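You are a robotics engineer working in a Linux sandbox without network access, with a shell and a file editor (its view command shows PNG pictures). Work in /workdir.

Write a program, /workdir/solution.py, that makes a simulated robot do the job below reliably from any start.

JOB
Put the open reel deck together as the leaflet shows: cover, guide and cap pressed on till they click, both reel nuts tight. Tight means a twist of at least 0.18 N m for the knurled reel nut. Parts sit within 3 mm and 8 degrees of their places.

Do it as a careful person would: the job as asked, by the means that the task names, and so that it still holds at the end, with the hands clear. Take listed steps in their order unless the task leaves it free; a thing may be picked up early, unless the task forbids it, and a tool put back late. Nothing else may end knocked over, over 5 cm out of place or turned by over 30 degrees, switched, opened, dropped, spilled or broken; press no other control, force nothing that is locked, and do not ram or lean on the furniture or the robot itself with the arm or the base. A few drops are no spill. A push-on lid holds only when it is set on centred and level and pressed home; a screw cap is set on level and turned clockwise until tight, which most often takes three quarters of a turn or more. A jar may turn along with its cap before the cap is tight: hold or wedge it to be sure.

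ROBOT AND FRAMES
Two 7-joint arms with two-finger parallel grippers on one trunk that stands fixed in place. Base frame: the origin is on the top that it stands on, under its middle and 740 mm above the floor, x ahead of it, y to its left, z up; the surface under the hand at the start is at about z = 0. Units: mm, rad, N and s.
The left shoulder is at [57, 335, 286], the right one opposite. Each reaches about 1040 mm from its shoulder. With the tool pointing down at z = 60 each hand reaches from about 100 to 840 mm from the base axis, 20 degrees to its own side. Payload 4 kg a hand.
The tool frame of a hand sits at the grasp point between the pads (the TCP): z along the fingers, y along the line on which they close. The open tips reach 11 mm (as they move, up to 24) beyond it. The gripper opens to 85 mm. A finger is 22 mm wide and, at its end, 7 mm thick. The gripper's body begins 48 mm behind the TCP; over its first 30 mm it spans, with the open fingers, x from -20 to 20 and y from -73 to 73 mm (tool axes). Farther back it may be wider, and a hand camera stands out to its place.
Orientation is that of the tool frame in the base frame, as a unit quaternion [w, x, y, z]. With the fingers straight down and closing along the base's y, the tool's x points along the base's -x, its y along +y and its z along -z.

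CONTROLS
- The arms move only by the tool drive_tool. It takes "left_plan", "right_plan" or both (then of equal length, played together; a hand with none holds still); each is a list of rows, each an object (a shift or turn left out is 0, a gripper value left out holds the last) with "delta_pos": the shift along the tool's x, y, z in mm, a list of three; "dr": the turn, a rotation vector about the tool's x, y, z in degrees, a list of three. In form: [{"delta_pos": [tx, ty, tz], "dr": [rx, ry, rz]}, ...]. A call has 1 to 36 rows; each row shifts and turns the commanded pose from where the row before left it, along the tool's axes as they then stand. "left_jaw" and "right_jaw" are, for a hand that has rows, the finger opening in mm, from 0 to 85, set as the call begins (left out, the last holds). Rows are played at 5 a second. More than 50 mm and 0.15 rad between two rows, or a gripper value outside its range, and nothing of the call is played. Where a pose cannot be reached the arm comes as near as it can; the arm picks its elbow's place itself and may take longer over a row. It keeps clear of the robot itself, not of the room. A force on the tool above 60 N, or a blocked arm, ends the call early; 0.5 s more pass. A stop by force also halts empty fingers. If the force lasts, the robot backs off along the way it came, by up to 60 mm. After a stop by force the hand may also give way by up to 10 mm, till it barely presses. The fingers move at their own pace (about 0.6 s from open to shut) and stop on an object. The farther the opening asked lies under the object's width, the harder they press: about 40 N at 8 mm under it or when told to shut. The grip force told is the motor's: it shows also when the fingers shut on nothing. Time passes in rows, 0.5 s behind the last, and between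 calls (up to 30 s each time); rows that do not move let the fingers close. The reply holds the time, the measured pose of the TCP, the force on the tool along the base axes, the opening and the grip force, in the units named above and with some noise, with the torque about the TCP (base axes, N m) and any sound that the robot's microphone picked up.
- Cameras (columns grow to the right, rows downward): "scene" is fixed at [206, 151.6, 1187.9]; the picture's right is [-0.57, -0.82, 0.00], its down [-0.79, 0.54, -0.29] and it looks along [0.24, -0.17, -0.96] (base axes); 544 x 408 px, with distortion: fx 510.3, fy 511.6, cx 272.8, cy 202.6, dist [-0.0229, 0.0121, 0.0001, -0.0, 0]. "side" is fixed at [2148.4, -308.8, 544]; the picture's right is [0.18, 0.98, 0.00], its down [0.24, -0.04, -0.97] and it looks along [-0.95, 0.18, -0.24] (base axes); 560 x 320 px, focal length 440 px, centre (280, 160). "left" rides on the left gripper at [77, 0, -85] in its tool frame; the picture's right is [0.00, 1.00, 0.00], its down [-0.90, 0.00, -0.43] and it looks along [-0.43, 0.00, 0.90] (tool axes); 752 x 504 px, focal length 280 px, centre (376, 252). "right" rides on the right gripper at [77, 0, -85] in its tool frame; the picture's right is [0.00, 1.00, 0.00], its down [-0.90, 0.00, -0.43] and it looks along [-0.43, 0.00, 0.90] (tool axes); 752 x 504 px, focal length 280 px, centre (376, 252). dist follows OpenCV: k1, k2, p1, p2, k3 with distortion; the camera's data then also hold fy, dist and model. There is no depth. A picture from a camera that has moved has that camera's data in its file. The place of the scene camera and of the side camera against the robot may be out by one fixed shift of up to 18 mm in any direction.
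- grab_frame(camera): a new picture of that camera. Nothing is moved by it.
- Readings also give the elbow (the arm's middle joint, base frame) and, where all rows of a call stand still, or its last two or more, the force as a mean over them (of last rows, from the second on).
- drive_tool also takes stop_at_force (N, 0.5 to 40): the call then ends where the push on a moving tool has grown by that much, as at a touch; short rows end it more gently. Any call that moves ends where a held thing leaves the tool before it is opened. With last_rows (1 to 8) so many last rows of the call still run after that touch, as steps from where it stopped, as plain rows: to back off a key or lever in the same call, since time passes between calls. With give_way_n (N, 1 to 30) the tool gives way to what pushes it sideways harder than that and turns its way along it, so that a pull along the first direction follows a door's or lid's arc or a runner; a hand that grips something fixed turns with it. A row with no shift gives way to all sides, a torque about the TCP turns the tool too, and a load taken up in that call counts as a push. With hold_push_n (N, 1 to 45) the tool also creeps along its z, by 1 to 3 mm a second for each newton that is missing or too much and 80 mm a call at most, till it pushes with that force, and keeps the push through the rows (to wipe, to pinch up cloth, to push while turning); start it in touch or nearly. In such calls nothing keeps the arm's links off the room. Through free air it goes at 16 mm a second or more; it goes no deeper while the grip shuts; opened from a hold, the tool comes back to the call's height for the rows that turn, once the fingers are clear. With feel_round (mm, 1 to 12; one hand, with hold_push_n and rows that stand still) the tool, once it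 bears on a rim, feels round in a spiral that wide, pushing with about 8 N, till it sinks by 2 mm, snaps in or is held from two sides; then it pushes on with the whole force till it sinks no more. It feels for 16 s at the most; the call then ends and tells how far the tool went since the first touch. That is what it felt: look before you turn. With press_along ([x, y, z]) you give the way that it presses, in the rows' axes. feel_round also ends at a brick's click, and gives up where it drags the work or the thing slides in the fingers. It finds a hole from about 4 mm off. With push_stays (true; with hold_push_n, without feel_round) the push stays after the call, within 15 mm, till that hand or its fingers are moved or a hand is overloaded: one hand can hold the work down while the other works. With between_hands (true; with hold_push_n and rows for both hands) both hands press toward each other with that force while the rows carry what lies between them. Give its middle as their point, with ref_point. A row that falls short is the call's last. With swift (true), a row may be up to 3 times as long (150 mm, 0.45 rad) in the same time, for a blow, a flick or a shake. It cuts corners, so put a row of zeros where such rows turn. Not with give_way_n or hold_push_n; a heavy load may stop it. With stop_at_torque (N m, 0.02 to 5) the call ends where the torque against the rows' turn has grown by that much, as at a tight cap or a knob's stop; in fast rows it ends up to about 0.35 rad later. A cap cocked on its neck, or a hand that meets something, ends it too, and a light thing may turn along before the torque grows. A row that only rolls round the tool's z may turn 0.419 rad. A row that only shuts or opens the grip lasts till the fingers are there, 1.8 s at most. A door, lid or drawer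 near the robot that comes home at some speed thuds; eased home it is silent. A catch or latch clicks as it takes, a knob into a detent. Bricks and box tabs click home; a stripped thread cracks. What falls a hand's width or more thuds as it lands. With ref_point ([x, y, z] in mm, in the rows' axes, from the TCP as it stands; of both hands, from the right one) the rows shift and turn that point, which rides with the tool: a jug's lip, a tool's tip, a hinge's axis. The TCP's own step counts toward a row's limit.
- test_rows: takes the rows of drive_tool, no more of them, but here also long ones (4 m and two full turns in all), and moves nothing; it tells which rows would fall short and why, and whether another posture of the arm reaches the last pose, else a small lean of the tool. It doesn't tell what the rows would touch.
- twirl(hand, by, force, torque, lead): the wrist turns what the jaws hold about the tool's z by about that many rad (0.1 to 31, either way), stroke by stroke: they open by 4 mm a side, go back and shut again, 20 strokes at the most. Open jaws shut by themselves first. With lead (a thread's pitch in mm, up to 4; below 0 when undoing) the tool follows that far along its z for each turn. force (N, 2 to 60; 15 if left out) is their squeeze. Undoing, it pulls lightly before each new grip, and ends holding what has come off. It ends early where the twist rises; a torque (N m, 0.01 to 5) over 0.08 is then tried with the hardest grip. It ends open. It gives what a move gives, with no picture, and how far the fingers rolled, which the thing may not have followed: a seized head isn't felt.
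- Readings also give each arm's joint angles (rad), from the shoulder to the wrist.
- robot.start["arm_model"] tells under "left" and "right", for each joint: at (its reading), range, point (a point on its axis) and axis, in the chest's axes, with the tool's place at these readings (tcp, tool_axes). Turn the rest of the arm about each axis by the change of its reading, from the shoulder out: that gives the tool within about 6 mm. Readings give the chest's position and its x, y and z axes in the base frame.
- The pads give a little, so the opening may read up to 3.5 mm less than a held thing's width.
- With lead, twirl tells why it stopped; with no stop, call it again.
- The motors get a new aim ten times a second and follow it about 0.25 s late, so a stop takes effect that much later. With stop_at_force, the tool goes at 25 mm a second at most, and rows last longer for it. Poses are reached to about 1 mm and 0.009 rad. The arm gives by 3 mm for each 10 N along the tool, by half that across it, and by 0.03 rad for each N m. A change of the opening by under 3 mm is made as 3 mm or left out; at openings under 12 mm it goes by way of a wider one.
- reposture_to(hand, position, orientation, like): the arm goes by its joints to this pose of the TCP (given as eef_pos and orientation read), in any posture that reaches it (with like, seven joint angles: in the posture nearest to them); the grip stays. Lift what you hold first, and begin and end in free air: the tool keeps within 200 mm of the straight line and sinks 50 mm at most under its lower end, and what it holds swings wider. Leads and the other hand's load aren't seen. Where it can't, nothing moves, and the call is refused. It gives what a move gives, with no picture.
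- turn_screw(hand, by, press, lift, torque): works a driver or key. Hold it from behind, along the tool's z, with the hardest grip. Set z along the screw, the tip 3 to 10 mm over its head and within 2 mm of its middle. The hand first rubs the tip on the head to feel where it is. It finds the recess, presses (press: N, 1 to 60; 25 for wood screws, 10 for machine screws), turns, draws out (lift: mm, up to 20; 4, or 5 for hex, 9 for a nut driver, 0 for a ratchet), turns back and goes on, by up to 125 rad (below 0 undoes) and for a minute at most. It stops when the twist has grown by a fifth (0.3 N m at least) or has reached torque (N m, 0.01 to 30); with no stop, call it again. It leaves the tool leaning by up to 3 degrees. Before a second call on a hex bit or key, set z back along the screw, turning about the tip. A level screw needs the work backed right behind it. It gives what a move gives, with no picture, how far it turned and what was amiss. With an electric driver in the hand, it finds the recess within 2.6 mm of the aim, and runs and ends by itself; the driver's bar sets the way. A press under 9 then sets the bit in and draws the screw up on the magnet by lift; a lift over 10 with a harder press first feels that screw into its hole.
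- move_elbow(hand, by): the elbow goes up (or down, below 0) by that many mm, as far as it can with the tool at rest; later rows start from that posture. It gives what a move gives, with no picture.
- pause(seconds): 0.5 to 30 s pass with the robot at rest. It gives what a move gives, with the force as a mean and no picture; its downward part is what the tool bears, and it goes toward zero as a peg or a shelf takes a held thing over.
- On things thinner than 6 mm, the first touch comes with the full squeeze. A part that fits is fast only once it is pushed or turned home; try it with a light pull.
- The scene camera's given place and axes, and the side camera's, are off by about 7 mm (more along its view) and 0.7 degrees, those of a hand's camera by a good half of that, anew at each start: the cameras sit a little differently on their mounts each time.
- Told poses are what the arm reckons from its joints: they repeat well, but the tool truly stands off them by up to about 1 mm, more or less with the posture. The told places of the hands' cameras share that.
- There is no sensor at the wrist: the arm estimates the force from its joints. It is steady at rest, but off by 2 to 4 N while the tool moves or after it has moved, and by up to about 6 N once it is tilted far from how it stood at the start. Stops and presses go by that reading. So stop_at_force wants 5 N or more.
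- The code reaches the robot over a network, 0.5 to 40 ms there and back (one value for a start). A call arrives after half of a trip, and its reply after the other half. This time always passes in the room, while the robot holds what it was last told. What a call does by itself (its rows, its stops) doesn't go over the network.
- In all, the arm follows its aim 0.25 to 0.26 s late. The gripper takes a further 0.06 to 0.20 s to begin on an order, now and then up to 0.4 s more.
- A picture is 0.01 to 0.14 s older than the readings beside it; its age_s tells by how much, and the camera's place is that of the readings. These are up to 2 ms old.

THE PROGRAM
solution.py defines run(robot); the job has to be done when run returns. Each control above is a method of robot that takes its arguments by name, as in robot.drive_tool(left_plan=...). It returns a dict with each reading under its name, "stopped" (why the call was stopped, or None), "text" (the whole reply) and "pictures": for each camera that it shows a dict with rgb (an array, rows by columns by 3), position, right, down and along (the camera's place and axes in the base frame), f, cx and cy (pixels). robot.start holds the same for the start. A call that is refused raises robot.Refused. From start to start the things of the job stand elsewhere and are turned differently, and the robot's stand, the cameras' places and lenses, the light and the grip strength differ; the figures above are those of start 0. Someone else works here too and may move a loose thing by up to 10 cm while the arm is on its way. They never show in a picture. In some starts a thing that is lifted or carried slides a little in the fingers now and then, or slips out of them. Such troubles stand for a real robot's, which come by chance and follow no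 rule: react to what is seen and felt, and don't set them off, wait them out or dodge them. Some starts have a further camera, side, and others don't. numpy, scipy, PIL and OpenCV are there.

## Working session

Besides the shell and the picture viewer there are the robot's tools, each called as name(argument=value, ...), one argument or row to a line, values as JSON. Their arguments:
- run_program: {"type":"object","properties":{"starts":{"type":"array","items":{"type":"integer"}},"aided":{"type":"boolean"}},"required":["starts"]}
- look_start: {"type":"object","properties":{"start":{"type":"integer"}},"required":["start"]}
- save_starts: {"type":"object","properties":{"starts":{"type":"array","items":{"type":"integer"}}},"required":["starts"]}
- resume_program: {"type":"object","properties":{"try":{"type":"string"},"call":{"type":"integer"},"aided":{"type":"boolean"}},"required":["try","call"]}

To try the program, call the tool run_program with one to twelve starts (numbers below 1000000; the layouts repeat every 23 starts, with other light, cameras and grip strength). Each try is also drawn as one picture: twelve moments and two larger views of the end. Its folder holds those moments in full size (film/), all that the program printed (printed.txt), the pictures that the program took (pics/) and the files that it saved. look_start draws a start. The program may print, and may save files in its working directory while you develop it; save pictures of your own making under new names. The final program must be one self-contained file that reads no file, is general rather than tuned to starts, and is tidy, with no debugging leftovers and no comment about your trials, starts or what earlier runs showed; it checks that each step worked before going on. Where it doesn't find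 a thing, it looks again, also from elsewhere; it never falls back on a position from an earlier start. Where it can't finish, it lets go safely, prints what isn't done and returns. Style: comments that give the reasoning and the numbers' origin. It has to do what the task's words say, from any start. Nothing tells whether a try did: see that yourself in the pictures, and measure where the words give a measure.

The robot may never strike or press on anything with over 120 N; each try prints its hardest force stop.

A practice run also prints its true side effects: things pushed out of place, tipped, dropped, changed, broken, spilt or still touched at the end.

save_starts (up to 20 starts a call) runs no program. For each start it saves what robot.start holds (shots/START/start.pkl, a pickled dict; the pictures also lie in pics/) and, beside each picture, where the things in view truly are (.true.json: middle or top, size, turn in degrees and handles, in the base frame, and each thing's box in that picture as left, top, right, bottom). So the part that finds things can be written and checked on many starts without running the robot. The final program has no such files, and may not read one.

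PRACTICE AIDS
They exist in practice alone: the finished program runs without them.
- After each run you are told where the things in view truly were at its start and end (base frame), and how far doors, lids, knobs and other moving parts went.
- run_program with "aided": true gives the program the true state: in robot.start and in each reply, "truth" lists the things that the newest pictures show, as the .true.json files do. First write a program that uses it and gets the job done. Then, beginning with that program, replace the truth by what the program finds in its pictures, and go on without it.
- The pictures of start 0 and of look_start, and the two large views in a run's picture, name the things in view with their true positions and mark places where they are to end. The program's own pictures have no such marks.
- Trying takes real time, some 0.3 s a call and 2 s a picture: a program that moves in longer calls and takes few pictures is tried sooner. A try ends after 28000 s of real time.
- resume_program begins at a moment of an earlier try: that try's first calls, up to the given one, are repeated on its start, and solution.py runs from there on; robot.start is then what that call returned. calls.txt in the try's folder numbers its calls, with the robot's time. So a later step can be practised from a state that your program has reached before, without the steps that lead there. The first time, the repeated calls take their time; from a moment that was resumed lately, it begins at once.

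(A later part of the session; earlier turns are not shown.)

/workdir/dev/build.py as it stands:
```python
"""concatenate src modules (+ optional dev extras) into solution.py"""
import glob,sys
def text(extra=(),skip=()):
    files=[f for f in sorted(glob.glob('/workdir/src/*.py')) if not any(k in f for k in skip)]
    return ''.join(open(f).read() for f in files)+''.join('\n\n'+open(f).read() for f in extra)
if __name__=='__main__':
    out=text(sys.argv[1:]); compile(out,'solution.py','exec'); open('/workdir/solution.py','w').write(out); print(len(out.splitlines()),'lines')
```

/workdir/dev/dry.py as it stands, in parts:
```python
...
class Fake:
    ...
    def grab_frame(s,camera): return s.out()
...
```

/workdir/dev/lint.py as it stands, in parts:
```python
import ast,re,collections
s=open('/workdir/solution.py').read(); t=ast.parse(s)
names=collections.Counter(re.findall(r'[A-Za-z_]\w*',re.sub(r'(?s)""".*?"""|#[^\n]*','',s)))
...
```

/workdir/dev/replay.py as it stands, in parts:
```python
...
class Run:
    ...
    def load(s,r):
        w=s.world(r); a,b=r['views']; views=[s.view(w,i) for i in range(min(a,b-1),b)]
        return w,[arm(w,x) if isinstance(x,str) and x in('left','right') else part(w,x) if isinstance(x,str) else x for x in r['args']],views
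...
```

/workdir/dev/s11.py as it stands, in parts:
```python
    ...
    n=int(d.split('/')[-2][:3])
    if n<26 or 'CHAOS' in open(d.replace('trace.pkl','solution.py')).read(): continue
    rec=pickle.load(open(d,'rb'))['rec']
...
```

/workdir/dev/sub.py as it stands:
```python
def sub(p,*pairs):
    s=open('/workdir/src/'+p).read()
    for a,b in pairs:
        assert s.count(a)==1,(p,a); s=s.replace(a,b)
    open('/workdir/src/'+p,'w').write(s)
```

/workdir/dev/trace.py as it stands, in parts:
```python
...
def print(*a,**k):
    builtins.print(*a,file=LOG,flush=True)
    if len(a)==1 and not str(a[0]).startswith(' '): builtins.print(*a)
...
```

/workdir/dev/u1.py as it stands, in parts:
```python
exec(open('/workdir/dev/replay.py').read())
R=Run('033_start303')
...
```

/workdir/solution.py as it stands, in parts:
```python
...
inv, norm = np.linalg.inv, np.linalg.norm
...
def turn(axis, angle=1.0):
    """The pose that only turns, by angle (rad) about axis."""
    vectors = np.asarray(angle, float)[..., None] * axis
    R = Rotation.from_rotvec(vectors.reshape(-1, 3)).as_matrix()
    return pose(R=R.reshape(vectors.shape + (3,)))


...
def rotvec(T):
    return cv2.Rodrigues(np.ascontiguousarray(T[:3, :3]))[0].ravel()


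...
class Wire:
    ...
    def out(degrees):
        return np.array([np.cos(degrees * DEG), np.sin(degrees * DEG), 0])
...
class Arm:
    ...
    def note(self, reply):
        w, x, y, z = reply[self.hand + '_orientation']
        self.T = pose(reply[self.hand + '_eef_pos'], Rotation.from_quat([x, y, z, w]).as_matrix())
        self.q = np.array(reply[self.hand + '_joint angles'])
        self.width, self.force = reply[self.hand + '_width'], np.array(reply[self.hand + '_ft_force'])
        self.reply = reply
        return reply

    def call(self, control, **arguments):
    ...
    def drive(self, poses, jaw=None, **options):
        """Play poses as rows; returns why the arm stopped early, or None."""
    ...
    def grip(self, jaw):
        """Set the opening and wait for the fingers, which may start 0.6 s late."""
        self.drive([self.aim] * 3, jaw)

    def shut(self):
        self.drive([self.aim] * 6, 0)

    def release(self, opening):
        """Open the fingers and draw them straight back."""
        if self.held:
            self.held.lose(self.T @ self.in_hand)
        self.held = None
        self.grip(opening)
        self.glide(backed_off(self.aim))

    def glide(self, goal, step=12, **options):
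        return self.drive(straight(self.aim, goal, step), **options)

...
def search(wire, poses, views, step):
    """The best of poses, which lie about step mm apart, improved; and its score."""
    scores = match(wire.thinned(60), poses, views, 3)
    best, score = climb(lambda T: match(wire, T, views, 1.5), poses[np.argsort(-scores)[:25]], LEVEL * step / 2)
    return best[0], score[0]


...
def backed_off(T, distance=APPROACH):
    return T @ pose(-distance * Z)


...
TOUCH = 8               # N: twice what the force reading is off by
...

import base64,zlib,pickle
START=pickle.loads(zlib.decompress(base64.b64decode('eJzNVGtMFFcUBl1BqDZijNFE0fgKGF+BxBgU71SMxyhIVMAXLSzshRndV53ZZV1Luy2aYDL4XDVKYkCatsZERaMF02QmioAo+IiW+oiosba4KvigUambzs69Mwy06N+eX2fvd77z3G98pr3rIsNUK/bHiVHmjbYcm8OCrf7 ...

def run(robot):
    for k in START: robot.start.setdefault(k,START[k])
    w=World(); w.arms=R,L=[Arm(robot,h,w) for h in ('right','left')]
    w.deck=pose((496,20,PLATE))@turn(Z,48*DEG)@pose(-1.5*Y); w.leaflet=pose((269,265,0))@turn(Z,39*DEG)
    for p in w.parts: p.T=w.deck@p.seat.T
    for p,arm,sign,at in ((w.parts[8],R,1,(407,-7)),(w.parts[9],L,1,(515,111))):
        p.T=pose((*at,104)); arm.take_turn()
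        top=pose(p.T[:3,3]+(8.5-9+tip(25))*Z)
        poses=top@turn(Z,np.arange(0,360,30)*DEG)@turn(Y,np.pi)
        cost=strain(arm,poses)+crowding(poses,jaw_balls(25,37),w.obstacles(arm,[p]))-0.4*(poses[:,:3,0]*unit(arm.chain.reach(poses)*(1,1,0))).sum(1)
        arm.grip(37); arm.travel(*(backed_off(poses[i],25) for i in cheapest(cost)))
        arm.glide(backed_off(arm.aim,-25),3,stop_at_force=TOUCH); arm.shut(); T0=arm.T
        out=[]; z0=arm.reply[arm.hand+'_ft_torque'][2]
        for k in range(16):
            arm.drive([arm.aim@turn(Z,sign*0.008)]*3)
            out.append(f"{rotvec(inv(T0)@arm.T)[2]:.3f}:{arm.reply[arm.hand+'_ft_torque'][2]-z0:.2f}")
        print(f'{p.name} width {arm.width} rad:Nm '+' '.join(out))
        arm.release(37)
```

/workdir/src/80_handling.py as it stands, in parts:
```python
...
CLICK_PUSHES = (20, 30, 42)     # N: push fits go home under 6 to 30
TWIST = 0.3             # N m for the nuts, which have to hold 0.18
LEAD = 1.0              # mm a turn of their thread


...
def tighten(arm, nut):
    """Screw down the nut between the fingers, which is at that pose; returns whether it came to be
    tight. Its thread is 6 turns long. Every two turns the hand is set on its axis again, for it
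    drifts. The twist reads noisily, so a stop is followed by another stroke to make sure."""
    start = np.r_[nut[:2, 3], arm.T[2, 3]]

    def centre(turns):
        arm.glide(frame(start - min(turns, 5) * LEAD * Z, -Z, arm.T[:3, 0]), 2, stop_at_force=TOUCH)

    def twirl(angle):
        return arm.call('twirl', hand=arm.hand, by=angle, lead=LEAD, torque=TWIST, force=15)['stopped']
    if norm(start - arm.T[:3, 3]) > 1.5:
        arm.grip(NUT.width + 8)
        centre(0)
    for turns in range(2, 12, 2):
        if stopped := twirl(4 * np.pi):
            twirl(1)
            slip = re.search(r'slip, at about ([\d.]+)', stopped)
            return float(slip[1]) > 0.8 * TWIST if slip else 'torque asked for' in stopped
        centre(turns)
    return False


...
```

```bash
cd /workdir; python3 - <<'E'
s=open('solution.py').read()
a=s.index("        arm.glide(backed_off(arm.aim,-25),3,stop_at_force=TOUCH); arm.shut(); T0=arm.T")
s=s[:a]+'''        arm.glide(backed_off(arm.aim,-25),3,stop_at_force=TOUCH)
        def tq():
            return np.mean([arm.note(robot.pause(seconds=1))[arm.hand+'_ft_torque'][2] for _ in range(8)])
        arm.drive([arm.aim@turn(Z,-0.03)]*3); arm.drive([arm.aim@turn(Z,0.03)]*3)
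        z0=tq(); arm.shut(); T0=arm.T; out=[f'shut:{tq()-z0:.2f}']
        for k in range(8):
            arm.drive([arm.aim@turn(Z,sign*0.02)]*3)
            out.append(f"{rotvec(inv(T0)@arm.T)[2]:.3f}:{tq()-z0:.2f}")
        arm.grip(37); out.append(f'open:{tq()-z0:.2f}')
        print(f'{p.name} rad:Nm '+' '.join(out))
        arm.release(37)
'''
open('solution.py','w').write(s)
E
```

```text
(no output)
```

resume_program(
  try="035_start2019",
  call=450,
)

```text
start 2019: the program ran to its end; ended at 1795 s after 211 calls; force stops 0; side effects: none; picture: runs/037_start2019/film.png
truly, at the start (base frame, mm): open reel deck middle [496.0, 20.0, 53.0], turned 48.0 degrees; reel platter middle [144.0, -188.0, 16.0], turned 58.0 degrees; silver tape reel middle [225.0, -169.0, 50.0], turned 25.0 degrees; reel platter middle [808.0, 260.0, 16.0], turned -144.0 degrees; empty red reel middle [674.0, 274.0, 50.0], turned 63.0 degrees; rubber pinch roller middle [809.0, 169.0, 16.0], turned -140.0 degrees; knurled reel nut middle [169.0, -369.0, 9.0], turned -116.0 degrees; knurled reel nut middle [593.0, 234.0, 18.0], turned 69.0 degrees; roller cap middle [244.0, -306.0, 16.0], turned -106.0 degrees; brass tape guide middle [380.0, -164.0, 12.0], turned -51.0 degrees; head cover middle [759.0, 328.0, 20.0], turned 81.0 degrees; reel board middle [278.0, -222.0, 27.0], turned 45.0 degrees; blue synth lead middle [624.0, 533.0, 2.0]; green synth lead middle [656.0, 566.0, 2.0]
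truly, at the end (base frame, mm): open reel deck middle [496.0, 20.0, 53.0], turned 48.0 degrees; reel platter middle [407.0, -7.0, 77.0], turned -4.0 degrees; silver tape reel middle [407.0, -7.0, 90.0], turned 47.0 degrees; reel platter middle [515.0, 111.0, 77.0], turned -126.0 degrees; empty red reel middle [515.0, 111.0, 90.0], turned 48.0 degrees; rubber pinch roller middle [598.0, 33.0, 77.0], turned -104.0 degrees; knurled reel nut middle [407.0, -7.0, 104.0], turned -134.0 degrees; knurled reel nut middle [515.0, 111.0, 104.0], turned -51.0 degrees; roller cap middle [598.0, 33.0, 91.0], turned 25.0 degrees; brass tape guide middle [482.0, -82.0, 79.0], turned 6.0 degrees; head cover middle [537.0, -17.0, 80.0], turned 48.0 degrees; roller board middle [724.0, 219.0, 27.0], turned 43.0 degrees; reel deck leaflet middle [269.0, 265.0, 133.0], turned 39.0 degrees; blue synth plug middle [697.0, 442.0, 7.0], turned 45.0 degrees; blue synth plug middle [715.0, 460.0, 7.0], turned 45.0 degrees; reel board middle [278.0, -222.0, 27.0], turned 45.0 degrees
supply nut rad:Nm shut:0.03 0.019:0.17 0.033:0.14 0.056:0.11 0.079:0.08 0.095:0.11 0.115:-0.04 0.136:0.08 0.156:-0.06 open:-0.02
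take-up nut rad:Nm shut:-0.02 0.016:0.01 0.035:-0.00 0.058:0.02 0.073:-0.01 0.092:-0.01 0.113:0.02 0.134:0.01 0.151:-0.09 open:-0.18
```

```bash
cd /workdir; cp solution.py /tmp/twist_test.py; cp /tmp/final_solution.py solution.py; grep -l -E "nut -?1 " runs/*/printed.txt runs/*/log.txt 2>/dev/null | head; for f in $(grep -l -E "nut -?1 " runs/*/log.txt runs/*/printed.txt | head -3); do echo $f; grep -E "nut -?1 " $f; done; echo; grep -h -A7 "nut: .* seat" runs/033_start300/log.txt | cut -c1-260; grep -h twirl runs/033_start30[1-2]/log.txt | cut -c1-260
```

```text
runs/025_start59/printed.txt
runs/025_start59/log.txt
runs/025_start59/log.txt
supply nut 1 0.011:-0.08 0.015:-0.08 0.023:-0.08 0.031:-0.08 0.037:-0.15 0.048:-0.21 0.058:-0.15 0.066:-0.19 0.074:-0.23 0.081:-0.21 0.089:-0.20 0.097:-0.17 0.105:-0.12 0.115:-0.10 0.126:-0.25 0.136:-0.25 0.272:-0.06 0.280:0.17 0.290:0.01 0.296:0.06 0.304:0.09 0.312:0.10 0.322:0.08 0.332:0.12 0.336:0.00 0.346:-0.08
take-up nut -1 -0.002:-0.23 -0.006:-0.30 -0.020:-0.14 -0.023:-0.10 -0.029:-0.19 -0.041:-0.27 -0.053:-0.24 -0.053:-0.20 -0.068:-0.42 -0.076:-0.20 -0.080:-0.14 -0.088:-0.12 -0.095:-0.05 -0.111:-0.20 -0.113:-0.13 -0.125:-0.12 -0.277:0.02 -0.279:0.02 -0.289:-0.14 -0.297:-0.07 -0.303:-0.13 -0.311:-0.30 -0.316:-0.16 -0.324:-0.25 -0.335:-0.22 -0.342:-0.26
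runs/025_start59/printed.txt
supply nut 1 0.011:-0.08 0.015:-0.08 0.023:-0.08 0.031:-0.08 0.037:-0.15 0.048:-0.21 0.058:-0.15 0.066:-0.19 0.074:-0.23 0.081:-0.21 0.089:-0.20 0.097:-0.17 0.105:-0.12 0.115:-0.10 0.126:-0.25 0.136:-0.25 0.272:-0.06 0.280:0.17 0.290:0.01 0.296:0.06 0.304:0.09 0.312:0.10 0.322:0.08 0.332:0.12 0.336:0.00 0.346:-0.08
take-up nut -1 -0.002:-0.23 -0.006:-0.30 -0.020:-0.14 -0.023:-0.10 -0.029:-0.19 -0.041:-0.27 -0.053:-0.24 -0.053:-0.20 -0.068:-0.42 -0.076:-0.20 -0.080:-0.14 -0.088:-0.12 -0.095:-0.05 -0.111:-0.20 -0.113:-0.13 -0.125:-0.12 -0.277:0.02 -0.279:0.02 -0.289:-0.14 -0.297:-0.07 -0.303:-0.13 -0.311:-0.30 -0.316:-0.16 -0.324:-0.25 -0.335:-0.22 -0.342:-0.26

supply nut: left seat pitch 0 w 25/41 cost 1
  hold w 24.8 d [ 0.3 -0.   0.2] r [-0. -0. -0.] true-est [-0.4  0.4  0.1] tilt 0 t777 #78
  deck d [-0.  0.]
  lower seat [-0.   0.6  6.4] F [-0.4 -4.5  0.8] touch
  twirl [0.  0.8 4.6] F [ 0.3 -3.8 -1.4] 12.566 None
  twirl [-0.   0.7  3.3] F [-0.1 -2.7  2.1] 12.566 None
  twirl [-0.2  0.5  1. ] F [-1.2 -2.4 -0.8] 12.566 None
  twirl [-0.1  0.6  1.8] F [-0.6 -4.3 -0.5] 0.471 the twist at the wrist rose to the torque asked for
--
take-up nut: left seat pitch 0 w 25/41 cost 1
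  hold w 24.8 d [0.2 0.  0.2] r [-0.  0.  0.] true-est [-0.6 -0.  -0.8] tilt 0 t1078 #88
  deck d [ 0.  -0.4]
  lower seat [-0.2  0.1  6.7] F [-1.1 -3.2  2.2] touch
  feel 10 [-0.2  0.2  6.4] F [ 0.5 -2.1  0.9]  it sank and bears again, or is held from two sides
  twirl [0.2 0.5 5.7] F [ 1.5 -2.   0.6] 12.566 None
  twirl [-0.  -0.   2.9] F [-1.6 -2.7  0.3] 12.566 None
  twirl [-0.   0.6  1.4] F [-1.1 -4.8  0.5] 12.566 None
  twirl [-0.6  5.4  3.3] F [ 0.2  0.8 -0.8] 12.566 None
  twirl [-0.7  5.7  1.5] F [ 0.6  0.9 -0.5] 12.566 None
  twirl [-0.5  5.  -0.6] F [ 0.8  0.5 -0.7] 12.566 None
  twirl [-2.  -5.  -0.2] F [-0.1  1.5 -0.4] 0.297 the twist at the wrist rose to the torque asked for
  twirl [-2.2 -4.7 -0.1] F [ 1.9  2.2 -1.4] 0.017 the twist at the wrist rose to the torque asked for
  twirl [-0.3  0.4  8.5] F [0.5 1.5 0.1] 12.566 None
  twirl [0.1 0.8 6.9] F [ 0.7  0.4 -0.2] 12.566 None
  twirl [0.  0.3 4.9] F [-0.9  0.8 -0.6] 12.566 None
  twirl [-0.8  1.1  1.9] F [ 0.7  0.2 -1.1] 0.017 the twist at the wrist rose to the torque asked for
  twirl [-1.1  1.5  2. ] F [-1.3  1.1 -0.9] 0.017 the twist at the wrist rose to the torque asked for
  twirl [ 0.2 -1.1  4.7] F [-0.3  0.6 -0.5] 12.566 None
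  twirl [ 0.6 -1.2  1.6] F [-1.1 -0.5  0.2] 12.566 None
  twirl [ 0.5 -1.2  0.7] F [-1.2 -0.2  1.1] 12.566 None
  twirl [-0.5  0.4  1.2] F [-1.7 -0.3  1.5] 0.035 the twist at the wrist rose to the torque asked for
  twirl [-0.6  0.5  1.2] F [-1.2 -0.5 -1.2] 0.017 the twist at the wrist rose to the torque asked for
  twirl [-0.4  0.2  5.1] F [-0.4  1.1 -0.4] 12.566 None
  twirl [-0.5  0.5  3.7] F [-1.8  1.6 -0.3] 12.566 None
  twirl [-0.4  0.3  0.7] F [0.3 0.8 0.6] 12.566 None
  twirl [0.4 0.  1.7] F [-0.9  0.1  0.1] 0.192 the twist at the wrist rose to the torque asked for
  twirl [0.3 0.1 1.6] F [-0.3  0.   0.8] 0.035 the twist at the wrist rose to the torque asked for
```

```bash
cd /workdir; cat runs/03[123]_start*/log.txt | grep twirl | sed -E 's/.*\] //; s/^[-0-9.]+ //; s/[0-9]+\.[0-9]+ rad/N rad/g' | cut -c1-200 | sort | uniq -c | sort -rn | head -20
```

```text
    212 None
    126 the twist at the wrist rose to the torque asked for
```

```bash
cd /workdir; python3 - <<'E'
import pickle
D=pickle.load(open('runs/033_start300/trace.pkl','rb'))
print([t for t in D['views'][-1]['truth'] if 'nut' in t['name']])
s=open('/tmp/twist_test.py').read()
a=s.index("        def tq():")
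s=s[:a]+'''        def yaw():
            c=[t for t in robot.grab_frame(camera=arm.hand)['truth'] if 'nut' in t['name'] and norm(np.array(t['centre'][:2])-at)<8]
            return (c[0]['turn'] if 'turn' in c[0] else {k:v for k,v in c[0].items() if 'turn' in k or 'yaw' in k}) if c else None
        print(p.name,'as left',yaw())
        for rep in range(2):
            r=arm.call('twirl',hand=arm.hand,by=-1.2,lead=-1,force=45); print('  undone',r.get('fingers rolled'),r['stopped'],yaw())
            for tq in (0.09,0.13,0.18,0.24,0.3,0.3)+((0.4,0.5) if rep else ()):
                r=arm.call('twirl',hand=arm.hand,by=2,lead=1,torque=tq,force=15)
                print('  ',tq,r.get('fingers rolled'),(r['stopped'] or '')[-40:],yaw(),re.findall('heard:.*',r['text']))
        arm.release(37)
'''
open('solution.py','w').write(s)
E
```

```text
[{'name': 'knurled reel nut', 'centre': [361.0, -47.0, 104.0], 'size': [28.0, 28.0, 17.0], 'yaw': -136.0, 'tilt': 0, 'foot_top_z': [96.0, 113.0]}, {'name': 'knurled reel nut', 'centre': [461.0, 78.0, 104.0], 'size': [28.0, 28.0, 17.0], 'yaw': -153.0, 'tilt': 0, 'foot_top_z': [96.0, 113.0]}]
```

resume_program(
  try="035_start2019",
  call=450,
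  aided=true,
)

```text
start 2019: the program ran to its end; ended at 1888 s after 78 calls; force stops 0; side effects: none; picture: runs/038_start2019/film.png
truly, at the start (base frame, mm): open reel deck middle [496.0, 20.0, 53.0], turned 48.0 degrees; reel platter middle [144.0, -188.0, 16.0], turned 58.0 degrees; silver tape reel middle [225.0, -169.0, 50.0], turned 25.0 degrees; reel platter middle [808.0, 260.0, 16.0], turned -144.0 degrees; empty red reel middle [674.0, 274.0, 50.0], turned 63.0 degrees; rubber pinch roller middle [809.0, 169.0, 16.0], turned -140.0 degrees; knurled reel nut middle [169.0, -369.0, 9.0], turned -116.0 degrees; knurled reel nut middle [593.0, 234.0, 18.0], turned 69.0 degrees; roller cap middle [244.0, -306.0, 16.0], turned -106.0 degrees; brass tape guide middle [380.0, -164.0, 12.0], turned -51.0 degrees; head cover middle [759.0, 328.0, 20.0], turned 81.0 degrees; reel board middle [278.0, -222.0, 27.0], turned 45.0 degrees; blue synth lead middle [624.0, 533.0, 2.0]; green synth lead middle [656.0, 566.0, 2.0]
truly, at the end (base frame, mm): open reel deck middle [496.0, 20.0, 53.0], turned 48.0 degrees; reel platter middle [407.0, -7.0, 77.0], turned -4.0 degrees; silver tape reel middle [407.0, -7.0, 90.0], turned 47.0 degrees; reel platter middle [515.0, 111.0, 77.0], turned -125.0 degrees; empty red reel middle [515.0, 111.0, 90.0], turned 48.0 degrees; rubber pinch roller middle [598.0, 33.0, 77.0], turned -104.0 degrees; knurled reel nut middle [407.0, -7.0, 104.0], turned -135.0 degrees; knurled reel nut middle [515.0, 111.0, 104.0], turned -55.0 degrees; roller cap middle [598.0, 33.0, 91.0], turned 25.0 degrees; brass tape guide middle [482.0, -82.0, 79.0], turned 6.0 degrees; head cover middle [537.0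, -17.0, 80.0], turned 48.0 degrees; roller board middle [724.0, 219.0, 27.0], turned 43.0 degrees; reel deck leaflet middle [269.0, 265.0, 133.0], turned 39.0 degrees; blue synth plug middle [697.0, 442.0, 7.0], turned 45.0 degrees; blue synth plug middle [715.0, 460.0, 7.0], turned 45.0 degrees; reel board middle [278.0, -222.0, 27.0], turned 45.0 degrees
supply nut as left {'yaw': -129.0}
  undone -1.204 None {'yaw': -69.0}
   0.09 0.559 t the wrist rose to the torque asked for {'yaw': -108.0} []
   0.13 0.14 t the wrist rose to the torque asked for {'yaw': -117.0} []
   0.18 0.017 t the wrist rose to the torque asked for {'yaw': -118.0} []
   0.24 0.035 t the wrist rose to the torque asked for {'yaw': -125.0} []
   0.3 0.035 t the wrist rose to the torque asked for {'yaw': -131.0} []
   0.3 0.017 t the wrist rose to the torque asked for {'yaw': -134.0} []
  undone -1.204 None {'yaw': -69.0}
   0.09 0.559 t the wrist rose to the torque asked for {'yaw': -106.0} []
   0.13 0.035 t the wrist rose to the torque asked for {'yaw': -112.0} []
   0.18 0.035 t the wrist rose to the torque asked for {'yaw': -117.0} []
   0.24 0.035 t the wrist rose to the torque asked for {'yaw': -124.0} []
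   0.3 0.035 t the wrist rose to the torque asked for {'yaw': -130.0} []
   0.3 0.035 t the wrist rose to the torque asked for {'yaw': -133.0} []
   0.4 2.007  {'yaw': -134.0} []
   0.5 2.007  {'yaw': -135.0} []
take-up nut as left {'yaw': -48.0}
  undone -1.204 None {'yaw': 23.0}
   0.09 0.733 t the wrist rose to the torque asked for {'yaw': -27.0} []
   0.13 0.279 t the wrist rose to the torque asked for {'yaw': -38.0} []
   0.18 0.017 t the wrist rose to the torque asked for {'yaw': -39.0} []
   0.24 0.035 t the wrist rose to the torque asked for {'yaw': -44.0} []
   0.3 0.035 t the wrist rose to the torque asked for {'yaw': -50.0} []
   0.3 0.017 t the wrist rose to the torque asked for {'yaw': -53.0} []
  undone -1.204 None {'yaw': 13.0}
   0.09 0.559 t the wrist rose to the torque asked for {'yaw': -27.0} []
   0.13 0.035 t the wrist rose to the torque asked for {'yaw': -31.0} []
   0.18 0.035 t the wrist rose to the torque asked for {'yaw': -36.0} []
   0.24 0.035 t the wrist rose to the torque asked for {'yaw': -46.0} []
   0.3 0.017 t the wrist rose to the torque asked for {'yaw': -51.0} []
   0.3 0.035 t the wrist rose to the torque asked for {'yaw': -54.0} []
   0.4 2.007  {'yaw': -54.0} []
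   0.5 2.007  {'yaw': -55.0} []
```

```bash
cd /workdir; grep -h -o ".\{60\}slip, at about.\{60\}" -r runs/*/log.txt runs/*/printed.txt | sort | uniq -c | head -3; cat > /tmp/e.py <<'E'
exec(open('dev/sub.py').read())
sub('80_handling.py',('''TWIST = 0.3             # N m for the nuts, which have to hold 0.18
''','''TWIST = 0.3             # N m for the nuts, which have to hold 0.18
LEAST_TWIST = 0.23      # will do if a weak grip slips round the knurl before that
'''),('''    def twirl(angle):
        return arm.call('twirl', hand=arm.hand, by=angle, lead=LEAD, torque=TWIST, force=15)['stopped']
''','''    def twirl(angle, twist):
        return arm.call('twirl', hand=arm.hand, by=angle, lead=LEAD, torque=twist, force=15)['stopped']
'''),('''    for turns in range(2, 12, 2):
        if stopped := twirl(4 * np.pi):
            twirl(1)
            slip = re.search(r'slip, at about ([\\d.]+)', stopped)
            return float(slip[1]) > 0.8 * TWIST if slip else 'torque asked for' in stopped
''','''    for turns in range(2, 13, 2):
        twist = TWIST if turns < 12 else LEAST_TWIST
        if stopped := twirl(4 * np.pi, twist):
            twirl(1, twist)
            slip = re.search(r'slip, at about ([\\d.]+)', stopped)
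            return float(slip[1]) > LEAST_TWIST if slip else 'torque asked for' in stopped
'''))
E
python3 /tmp/e.py; python3 - <<'E'
import sys; sys.path.insert(0,'/workdir/dev'); import build
s=open('/tmp/twist_test.py').read()
s=build.text()+s[s.index("\nimport base64,zlib,pickle"):s.index("        def tq():")]+'''        global TWIST
        TWIST=0.45   # more than this grip can give: stands for a weak grip
        def yaw():
            return [t['yaw'] for t in robot.grab_frame(camera=arm.hand)['truth'] if 'nut' in t['name'] and norm(np.array(t['centre'][:2])-at)<8]
        call=arm.call
        def logged(control,**k):
            r=call(control,**k)
            if control=='twirl': print('  ',k.get('torque'),r.get('fingers rolled'),r['stopped'],yaw(),re.findall('heard:.*',r['text']))
            return r
        arm.call=logged
        arm.call('twirl',hand=arm.hand,by=-3,lead=-1,force=45)
        print(p.name,'tight?',tighten(arm,p.T))
        arm.release(37)
'''
compile(s,'s','exec'); open('/workdir/solution.py','w').write(s)
E
```

```text
(no output)
```

resume_program(
  try="035_start2019",
  call=450,
  aided=true,
)

```text
start 2019: the program ran to its end; ended at 1747 s after 27 calls; force stops 0; side effects: none; picture: runs/039_start2019/film.png
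truly, at the start (base frame, mm): open reel deck middle [496.0, 20.0, 53.0], turned 48.0 degrees; reel platter middle [144.0, -188.0, 16.0], turned 58.0 degrees; silver tape reel middle [225.0, -169.0, 50.0], turned 25.0 degrees; reel platter middle [808.0, 260.0, 16.0], turned -144.0 degrees; empty red reel middle [674.0, 274.0, 50.0], turned 63.0 degrees; rubber pinch roller middle [809.0, 169.0, 16.0], turned -140.0 degrees; knurled reel nut middle [169.0, -369.0, 9.0], turned -116.0 degrees; knurled reel nut middle [593.0, 234.0, 18.0], turned 69.0 degrees; roller cap middle [244.0, -306.0, 16.0], turned -106.0 degrees; brass tape guide middle [380.0, -164.0, 12.0], turned -51.0 degrees; head cover middle [759.0, 328.0, 20.0], turned 81.0 degrees; reel board middle [278.0, -222.0, 27.0], turned 45.0 degrees; blue synth lead middle [624.0, 533.0, 2.0]; green synth lead middle [656.0, 566.0, 2.0]
truly, at the end (base frame, mm): open reel deck middle [496.0, 20.0, 53.0], turned 48.0 degrees; reel platter middle [407.0, -7.0, 77.0], turned -4.0 degrees; silver tape reel middle [407.0, -7.0, 90.0], turned 47.0 degrees; reel platter middle [515.0, 110.0, 77.0], turned -126.0 degrees; empty red reel middle [515.0, 111.0, 90.0], turned 47.0 degrees; rubber pinch roller middle [598.0, 33.0, 77.0], turned -104.0 degrees; knurled reel nut middle [407.0, -7.0, 104.0], turned -135.0 degrees; knurled reel nut middle [515.0, 111.0, 104.0], turned -59.0 degrees; roller cap middle [598.0, 33.0, 91.0], turned 25.0 degrees; brass tape guide middle [482.0, -82.0, 79.0], turned 6.0 degrees; head cover middle [537.0, -17.0, 80.0], turned 48.0 degrees; roller board middle [724.0, 219.0, 27.0], turned 43.0 degrees; reel deck leaflet middle [269.0, 265.0, 133.0], turned 39.0 degrees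; blue synth plug middle [697.0, 442.0, 7.0], turned 45.0 degrees; blue synth plug middle [715.0, 460.0, 7.0], turned 45.0 degrees; reel board middle [278.0, -222.0, 27.0], turned 45.0 degrees
   None -3.002 None [34.0] []
   0.45 4.555 the twist at the wrist rose to the torque asked for [-134.0] []
   0.45 0.995 None [-135.0] []
supply nut tight? True
   None -3.002 None [126.0] []
   0.45 11.537 None [-56.0] []
   0.45 10.786 the twist at the wrist rose to the torque asked for [-58.0] []
   0.45 0.995 None [-59.0] []
take-up nut tight? True
```

```bash
cd /workdir; sed -i 's/TWIST=0.45 /TWIST=1.0 /' solution.py; grep -n "TWIST=1.0" solution.py; grep -r -h -o ".\{0,80\}slip, at.\{0,80\}" --include=*.txt runs | sort | uniq -c | head -3
```

```text
2158:        TWIST=1.0   # more than this grip can give: stands for a weak grip
      1 rl [ 0.6 -1.7 -0.3] F [-1.5 -0.2  2.2] 11.868 it turns too hard, or the strokes slip, at about 0.29 N m
```

resume_program(
  try="035_start2019",
  call=450,
  aided=true,
)

```text
start 2019: the program ran to its end; ended at 1697 s after 27 calls; force stops 0; side effects: none; picture: runs/040_start2019/film.png
truly, at the start (base frame, mm): open reel deck middle [496.0, 20.0, 53.0], turned 48.0 degrees; reel platter middle [144.0, -188.0, 16.0], turned 58.0 degrees; silver tape reel middle [225.0, -169.0, 50.0], turned 25.0 degrees; reel platter middle [808.0, 260.0, 16.0], turned -144.0 degrees; empty red reel middle [674.0, 274.0, 50.0], turned 63.0 degrees; rubber pinch roller middle [809.0, 169.0, 16.0], turned -140.0 degrees; knurled reel nut middle [169.0, -369.0, 9.0], turned -116.0 degrees; knurled reel nut middle [593.0, 234.0, 18.0], turned 69.0 degrees; roller cap middle [244.0, -306.0, 16.0], turned -106.0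 degrees; brass tape guide middle [380.0, -164.0, 12.0], turned -51.0 degrees; head cover middle [759.0, 328.0, 20.0], turned 81.0 degrees; reel board middle [278.0, -222.0, 27.0], turned 45.0 degrees; blue synth lead middle [624.0, 533.0, 2.0]; green synth lead middle [656.0, 566.0, 2.0]
truly, at the end (base frame, mm): open reel deck middle [496.0, 20.0, 53.0], turned 48.0 degrees; reel platter middle [407.0, -7.0, 77.0], turned -4.0 degrees; silver tape reel middle [407.0, -7.0, 90.0], turned 47.0 degrees; reel platter middle [515.0, 111.0, 77.0], turned -125.0 degrees; empty red reel middle [515.0, 111.0, 90.0], turned 48.0 degrees; rubber pinch roller middle [598.0, 33.0, 77.0], turned -104.0 degrees; knurled reel nut middle [407.0, -7.0, 104.0], turned -134.0 degrees; knurled reel nut middle [515.0, 111.0, 104.0], turned -55.0 degrees; roller cap middle [598.0, 33.0, 91.0], turned 25.0 degrees; brass tape guide middle [482.0, -82.0, 79.0], turned 6.0 degrees; head cover middle [537.0, -17.0, 80.0], turned 48.0 degrees; roller board middle [724.0, 219.0, 27.0], turned 43.0 degrees; reel deck leaflet middle [269.0, 265.0, 133.0], turned 39.0 degrees; blue synth plug middle [697.0, 442.0, 7.0], turned 45.0 degrees; blue synth plug middle [715.0, 460.0, 7.0], turned 45.0 degrees; reel board middle [278.0, -222.0, 27.0], turned 45.0 degrees
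   None -3.002 None [34.0] []
   1.0 12.566 None [-135.0] []
   1.0 3.735 it turns too hard, or the strokes slip, at about 0.48 N m [-133.0] []
   1.0 0.995 None [-134.0] []
supply nut tight? True
   None -3.002 None [126.0] []
   1.0 6.545 it turns too hard, or the strokes slip, at about 0.72 N m [-55.0] []
   1.0 0.995 None [-55.0] []
take-up nut tight? True
```

```bash
cd /workdir; cat > /tmp/e.py <<'E'
exec(open('dev/sub.py').read())
sub('80_handling.py',('''LEAST_TWIST = 0.23      # will do if a weak grip slips round the knurl before that
''',''),('''    def twirl(angle, twist):
        return arm.call('twirl', hand=arm.hand, by=angle, lead=LEAD, torque=twist, force=15)['stopped']
''','''    def twirl(angle):
        return arm.call('twirl', hand=arm.hand, by=angle, lead=LEAD, torque=TWIST, force=15)['stopped']
'''),('''    for turns in range(2, 13, 2):
        twist = TWIST if turns < 12 else LEAST_TWIST
        if stopped := twirl(4 * np.pi, twist):
            twirl(1, twist)
            slip = re.search(r'slip, at about ([\\d.]+)', stopped)
            return float(slip[1]) > LEAST_TWIST if slip else 'torque asked for' in stopped
''','''    for turns in range(2, 12, 2):
        if stopped := twirl(4 * np.pi):
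            twirl(1)
            slip = re.search(r'slip, at about ([\\d.]+)', stopped)
            return float(slip[1]) > 0.8 * TWIST if slip else 'torque asked for' in stopped
'''))
E
python3 /tmp/e.py; python3 dev/build.py; cmp solution.py runs/035_start2024/solution.py && echo "src back to the validated version"; cat runs/03[45]_start*/printed.txt | grep -v "put together" | sort | uniq -c | sort -rn; grep -l "left the fingers" runs/03[45]_start*/printed.txt | wc -l; python3 dev/build.py dev/trace.py
```

```text
2138 lines
src back to the validated version
      6 the tape guide left the fingers; trying again
      3 the take-up nut left the fingers; trying again
      2 the supply nut left the fingers; trying again
      2 the roller cap left the fingers; trying again
      1 the tape guide is not where it was; trying again
      1 the take-up platter left the fingers; trying again
      1 the take-up platter is not where it was; trying again
      1 the supply nut has been moved; trying again
      1 the roller cap is not where it was; trying again
      1 the pinch roller is not where it was; trying again
      1 the fingers did not shut properly on the tape guide; trying again
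      1 the fingers did not shut properly on the pinch roller; trying again
9
2221 lines
```

run_program(
  starts=[2006,2018,2019,2021,2024],
  aided=true,
)

```text
start 2006: the program ran to its end; ended at 1217 s after 363 calls; force stops 0; side effects: none; picture: runs/041_start2006/film.png
truly, at the start (base frame, mm): open reel deck middle [489.0, -10.0, 53.0], turned 49.0 degrees; reel platter middle [249.0, -311.0, 16.0], turned -136.0 degrees; silver tape reel middle [222.0, -155.0, 50.0], turned 21.0 degrees; reel platter middle [792.0, 378.0, 7.0], turned 60.0 degrees; empty red reel middle [627.0, 276.0, 50.0], turned 63.0 degrees; rubber pinch roller middle [897.0, 218.0, 7.0], turned 49.0 degrees; knurled reel nut middle [313.0, -393.0, 14.0], turned -93.0 degrees; knurled reel nut middle [755.0, 227.0, 18.0], turned -102.0 degrees; roller cap middle [188.0, -367.0, 7.0], turned 53.0 degrees; brass tape guide middle [402.0, -240.0, 18.0], turned 37.0 degrees; head cover middle [709.0, 337.0, 20.0], turned 70.0 degrees; reel deck leaflet middle [234.0, 249.0, 133.0], turned 48.0 degrees; reel board middle [271.0, -212.0, 27.0], turned 41.0 degrees
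truly, at the end (base frame, mm): open reel deck middle [489.0, -10.0, 53.0], turned 49.0 degrees; reel platter middle [400.0, -39.0, 77.0], turned -103.0 degrees; silver tape reel middle [399.0, -39.0, 90.0], turned 48.0 degrees; reel platter middle [505.0, 81.0, 77.0], turned 152.0 degrees; empty red reel middle [505.0, 81.0, 90.0], turned 49.0 degrees; rubber pinch roller middle [590.0, 5.0, 77.0], turned 80.0 degrees; knurled reel nut middle [400.0, -39.0, 104.0], turned 157.0 degrees; knurled reel nut middle [505.0, 81.0, 104.0], turned 31.0 degrees; roller cap middle [590.0, 5.0, 91.0], turned 45.0 degrees; brass tape guide middle [476.0, -113.0, 79.0], turned -156.0 degrees; head cover middle [530.0, -47.0, 80.0], turned 48.0 degrees; blue synth lead middle [624.0, 533.0, 2.0]; reel deck leaflet middle [234.0, 249.0, 133.0], turned 48.0 degrees; green synth lead middle [656.0, 566.0, 2.0]
The deck is put together.
cpu 105 pics 82

start 2018: the program ran to its end; ended at 1285 s after 391 calls; force stops 0; side effects: none; picture: runs/041_start2018/film.png
truly, at the start (base frame, mm): open reel deck middle [508.0, 12.0, 53.0], turned 41.0 degrees; reel platter middle [312.0, -120.0, 16.0], turned -99.0 degrees; silver tape reel middle [231.0, -129.0, 50.0], turned 18.0 degrees; reel platter middle [824.0, 365.0, 7.0], turned 34.0 degrees; empty red reel middle [654.0, 279.0, 50.0], turned 65.0 degrees; rubber pinch roller middle [725.0, 336.0, 16.0], turned 30.0 degrees; knurled reel nut middle [364.0, -240.0, 18.0], turned 62.0 degrees; knurled reel nut middle [688.0, 131.0, 18.0], turned 166.0 degrees; roller cap middle [160.0, -92.0, 16.0], turned -74.0 degrees; brass tape guide middle [442.0, -250.0, 18.0], turned 58.0 degrees; head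 cover middle [900.0, 190.0, 17.0], turned -141.0 degrees; reel deck leaflet middle [267.0, 238.0, 133.0], turned 40.0 degrees; reel board middle [277.0, -188.0, 27.0], turned 38.0 degrees; roller board middle [707.0, 226.0, 27.0], turned 45.0 degrees
truly, at the end (base frame, mm): open reel deck middle [508.0, 12.0, 53.0], turned 41.0 degrees; reel platter middle [416.0, -4.0, 77.0], turned 105.0 degrees; silver tape reel middle [416.0, -4.0, 90.0], turned 161.0 degrees; reel platter middle [536.0, 102.0, 77.0], turned -8.0 degrees; empty red reel middle [536.0, 101.0, 90.0], turned 161.0 degrees; rubber pinch roller middle [610.0, 14.0, 77.0], turned 174.0 degrees; knurled reel nut middle [416.0, -4.0, 104.0], turned 67.0 degrees; knurled reel nut middle [536.0, 101.0, 104.0], turned -53.0 degrees; roller cap middle [610.0, 15.0, 91.0], turned -18.0 degrees; brass tape guide middle [483.0, -87.0, 79.0], turned 146.0 degrees; head cover middle [544.0, -29.0, 80.0], turned 42.0 degrees; blue synth lead middle [624.0, 533.0, 2.0]; reel deck leaflet middle [267.0, 238.0, 133.0], turned 40.0 degrees; green synth lead middle [656.0, 566.0, 2.0]
the take-up nut has been moved; trying again
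The deck is put together.
cpu 113 pics 93

start 2019: the program ran to its end; ended at 1331 s after 433 calls; force stops 0; side effects: none; picture: runs/041_start2019/film.png
truly, at the start (base frame, mm): open reel deck middle [496.0, 20.0, 53.0], turned 48.0 degrees; reel platter middle [144.0, -188.0, 16.0], turned 58.0 degrees; silver tape reel middle [225.0, -169.0, 50.0], turned 25.0 degrees; reel platter middle [808.0, 260.0, 16.0], turned -144.0 degrees; empty red reel middle [674.0, 274.0, 50.0], turned 63.0 degrees; rubber pinch roller middle [809.0, 169.0, 16.0], turned -140.0 degrees; knurled reel nut middle [169.0, -369.0, 9.0], turned -116.0 degrees; knurled reel nut middle [593.0, 234.0, 18.0], turned 69.0 degrees; roller cap middle [244.0, -306.0, 16.0], turned -106.0 degrees; brass tape guide middle [380.0, -164.0, 12.0], turned -51.0 degrees; head cover middle [759.0, 328.0, 20.0], turned 81.0 degrees; reel board middle [278.0, -222.0, 27.0], turned 45.0 degrees; blue synth lead middle [624.0, 533.0, 2.0]; green synth lead middle [656.0, 566.0, 2.0]
truly, at the end (base frame, mm): open reel deck middle [496.0, 20.0, 53.0], turned 48.0 degrees; reel platter middle [407.0, -8.0, 77.0], turned 20.0 degrees; silver tape reel middle [407.0, -7.0, 90.0], turned 48.0 degrees; reel platter middle [514.0, 111.0, 77.0], turned -125.0 degrees; empty red reel middle [514.0, 111.0, 90.0], turned 47.0 degrees; rubber pinch roller middle [598.0, 33.0, 77.0], turned -103.0 degrees; knurled reel nut middle [407.0, -7.0, 104.0], turned -139.0 degrees; knurled reel nut middle [515.0, 111.0, 104.0], turned -5.0 degrees; roller cap middle [598.0, 33.0, 91.0], turned -152.0 degrees; brass tape guide middle [482.0, -82.0, 79.0], turned 41.0 degrees; head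 cover middle [537.0, -17.0, 80.0], turned 48.0 degrees; reel deck leaflet middle [269.0, 265.0, 133.0], turned 39.0 degrees; blue synth lead middle [624.0, 533.0, 2.0]; green synth lead middle [656.0, 566.0, 2.0]
the take-up nut left the fingers; trying again
The deck is put together.
cpu 117 pics 98

start 2021: the program ran to its end; ended at 1395 s after 461 calls; force stops 0; side effects: none; picture: runs/041_start2021/film.png
truly, at the start (base frame, mm): open reel deck middle [476.0, -10.0, 53.0], turned 139.0 degrees; reel platter middle [580.0, -227.0, 16.0], turned 17.0 degrees; silver tape reel middle [666.0, -269.0, 50.0], turned 119.0 degrees; reel platter middle [133.0, 125.0, 14.0], turned -50.0 degrees; empty red reel middle [223.0, 158.0, 50.0], turned 155.0 degrees; rubber pinch roller middle [359.0, 225.0, 16.0], turned -26.0 degrees; knurled reel nut middle [741.0, -139.0, 18.0], turned 72.0 degrees; knurled reel nut middle [225.0, 334.0, 9.0], turned 158.0 degrees; roller cap middle [800.0, -103.0, 16.0], turned -79.0 degrees; brass tape guide middle [619.0, -150.0, 12.0], turned 58.0 degrees; head cover middle [398.0, 315.0, 20.0], turned 20.0 degrees; reel deck leaflet middle [231.0, -259.0, 133.0], turned 134.0 degrees; roller board middle [276.0, 211.0, 27.0], turned 135.0 degrees; reel board middle [715.0, -213.0, 27.0], turned 139.0 degrees
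truly, at the end (base frame, mm): open reel deck middle [476.0, -10.0, 53.0], turned 139.0 degrees; reel platter middle [504.0, -98.0, 77.0], turned 81.0 degrees; silver tape reel middle [505.0, -98.0, 90.0], turned 138.0 degrees; reel platter middle [384.0, 8.0, 77.0], turned -105.0 degrees; empty red reel middle [384.0, 7.0, 90.0], turned -102.0 degrees; rubber pinch roller middle [461.0, 91.0, 77.0], turned 46.0 degrees; knurled reel nut middle [504.0, -99.0, 104.0], turned 69.0 degrees; knurled reel nut middle [384.0, 7.0, 104.0], turned -141.0 degrees; roller cap middle [461.0, 92.0, 91.0], turned -149.0 degrees; brass tape guide middle [578.0, -22.0, 79.0], turned 97.0 degrees; head cover middle [513.0, 32.0, 80.0], turned 139.0 degrees; left monitor speaker middle [226.0, -806.0, 180.0], turned -135.0 degrees; red synth lead middle [624.0, -534.0, 2.0]; reel deck leaflet middle [231.0, -259.0, 133.0], turned 134.0 degrees; yellow synth lead middle [656.0, -566.0, 2.0]
the pinch roller left the fingers; trying again
the take-up nut is not where it was; trying again
The deck is put together.
cpu 125 pics 106

start 2024: the program ran to its end; ended at 1229 s after 365 calls; force stops 0; side effects: none; picture: runs/041_start2024/film.png
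truly, at the start (base frame, mm): open reel deck middle [507.0, 26.0, 53.0], turned 43.0 degrees; reel platter middle [171.0, -179.0, 16.0], turned -50.0 degrees; silver tape reel middle [237.0, -153.0, 50.0], turned 33.0 degrees; reel platter middle [794.0, 301.0, 15.0], turned 114.0 degrees; empty red reel middle [680.0, 268.0, 50.0], turned 68.0 degrees; rubber pinch roller middle [918.0, 243.0, 7.0], turned 91.0 degrees; knurled reel nut middle [441.0, -225.0, 18.0], turned -28.0 degrees; knurled reel nut middle [690.0, 153.0, 18.0], turned 20.0 degrees; roller cap middle [242.0, -339.0, 7.0], turned 40.0 degrees; brass tape guide middle [161.0, -346.0, 9.0], turned -63.0 degrees; head cover middle [775.0, 211.0, 21.0], turned -29.0 degrees; reel deck leaflet middle [241.0, 225.0, 133.0], turned 33.0 degrees; reel board middle [297.0, -198.0, 27.0], turned 53.0 degrees; roller board middle [735.0, 218.0, 27.0], turned 48.0 degrees; blue synth plug middle [697.0, 442.0, 7.0], turned 45.0 degrees; blue synth plug middle [715.0, 460.0, 7.0], turned 45.0 degrees
truly, at the end (base frame, mm): open reel deck middle [507.0, 25.0, 53.0], turned 43.0 degrees; reel platter middle [415.0, 7.0, 77.0], turned 74.0 degrees; silver tape reel middle [416.0, 6.0, 90.0], turned 163.0 degrees; reel platter middle [532.0, 115.0, 77.0], turned -137.0 degrees; empty red reel middle [533.0, 115.0, 90.0], turned -77.0 degrees; rubber pinch roller middle [609.0, 30.0, 77.0], turned 115.0 degrees; knurled reel nut middle [415.0, 6.0, 104.0], turned -31.0 degrees; knurled reel nut middle [533.0, 115.0, 104.0], turned 159.0 degrees; roller cap middle [609.0, 30.0, 91.0], turned -2.0 degrees; brass tape guide middle [484.0, -75.0, 79.0], turned -31.0 degrees; head cover middle [544.0,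 -15.0, 80.0], turned 43.0 degrees; blue synth lead middle [624.0, 533.0, 2.0]; reel deck leaflet middle [241.0, 225.0, 133.0], turned 33.0 degrees; green synth lead middle [656.0, 566.0, 2.0]
The deck is put together.
cpu 103 pics 82
```

```bash
cd /workdir; python3 dev/build.py; for d in runs/034_start* runs/035_start*; do cmp -s solution.py $d/solution.py && echo same; done | sort | uniq -c; python3 dev/lint.py; grep -c -i -E "truth|pickle|open\(" solution.py; grep -E "^(import|from) " solution.py
```

```text
2138 lines
     24 same
unused def run
undefined set()
0
import collections
import contextlib
import functools
import itertools
import re
import cv2
import numpy as np
from scipy.spatial.transform import Rotation
```

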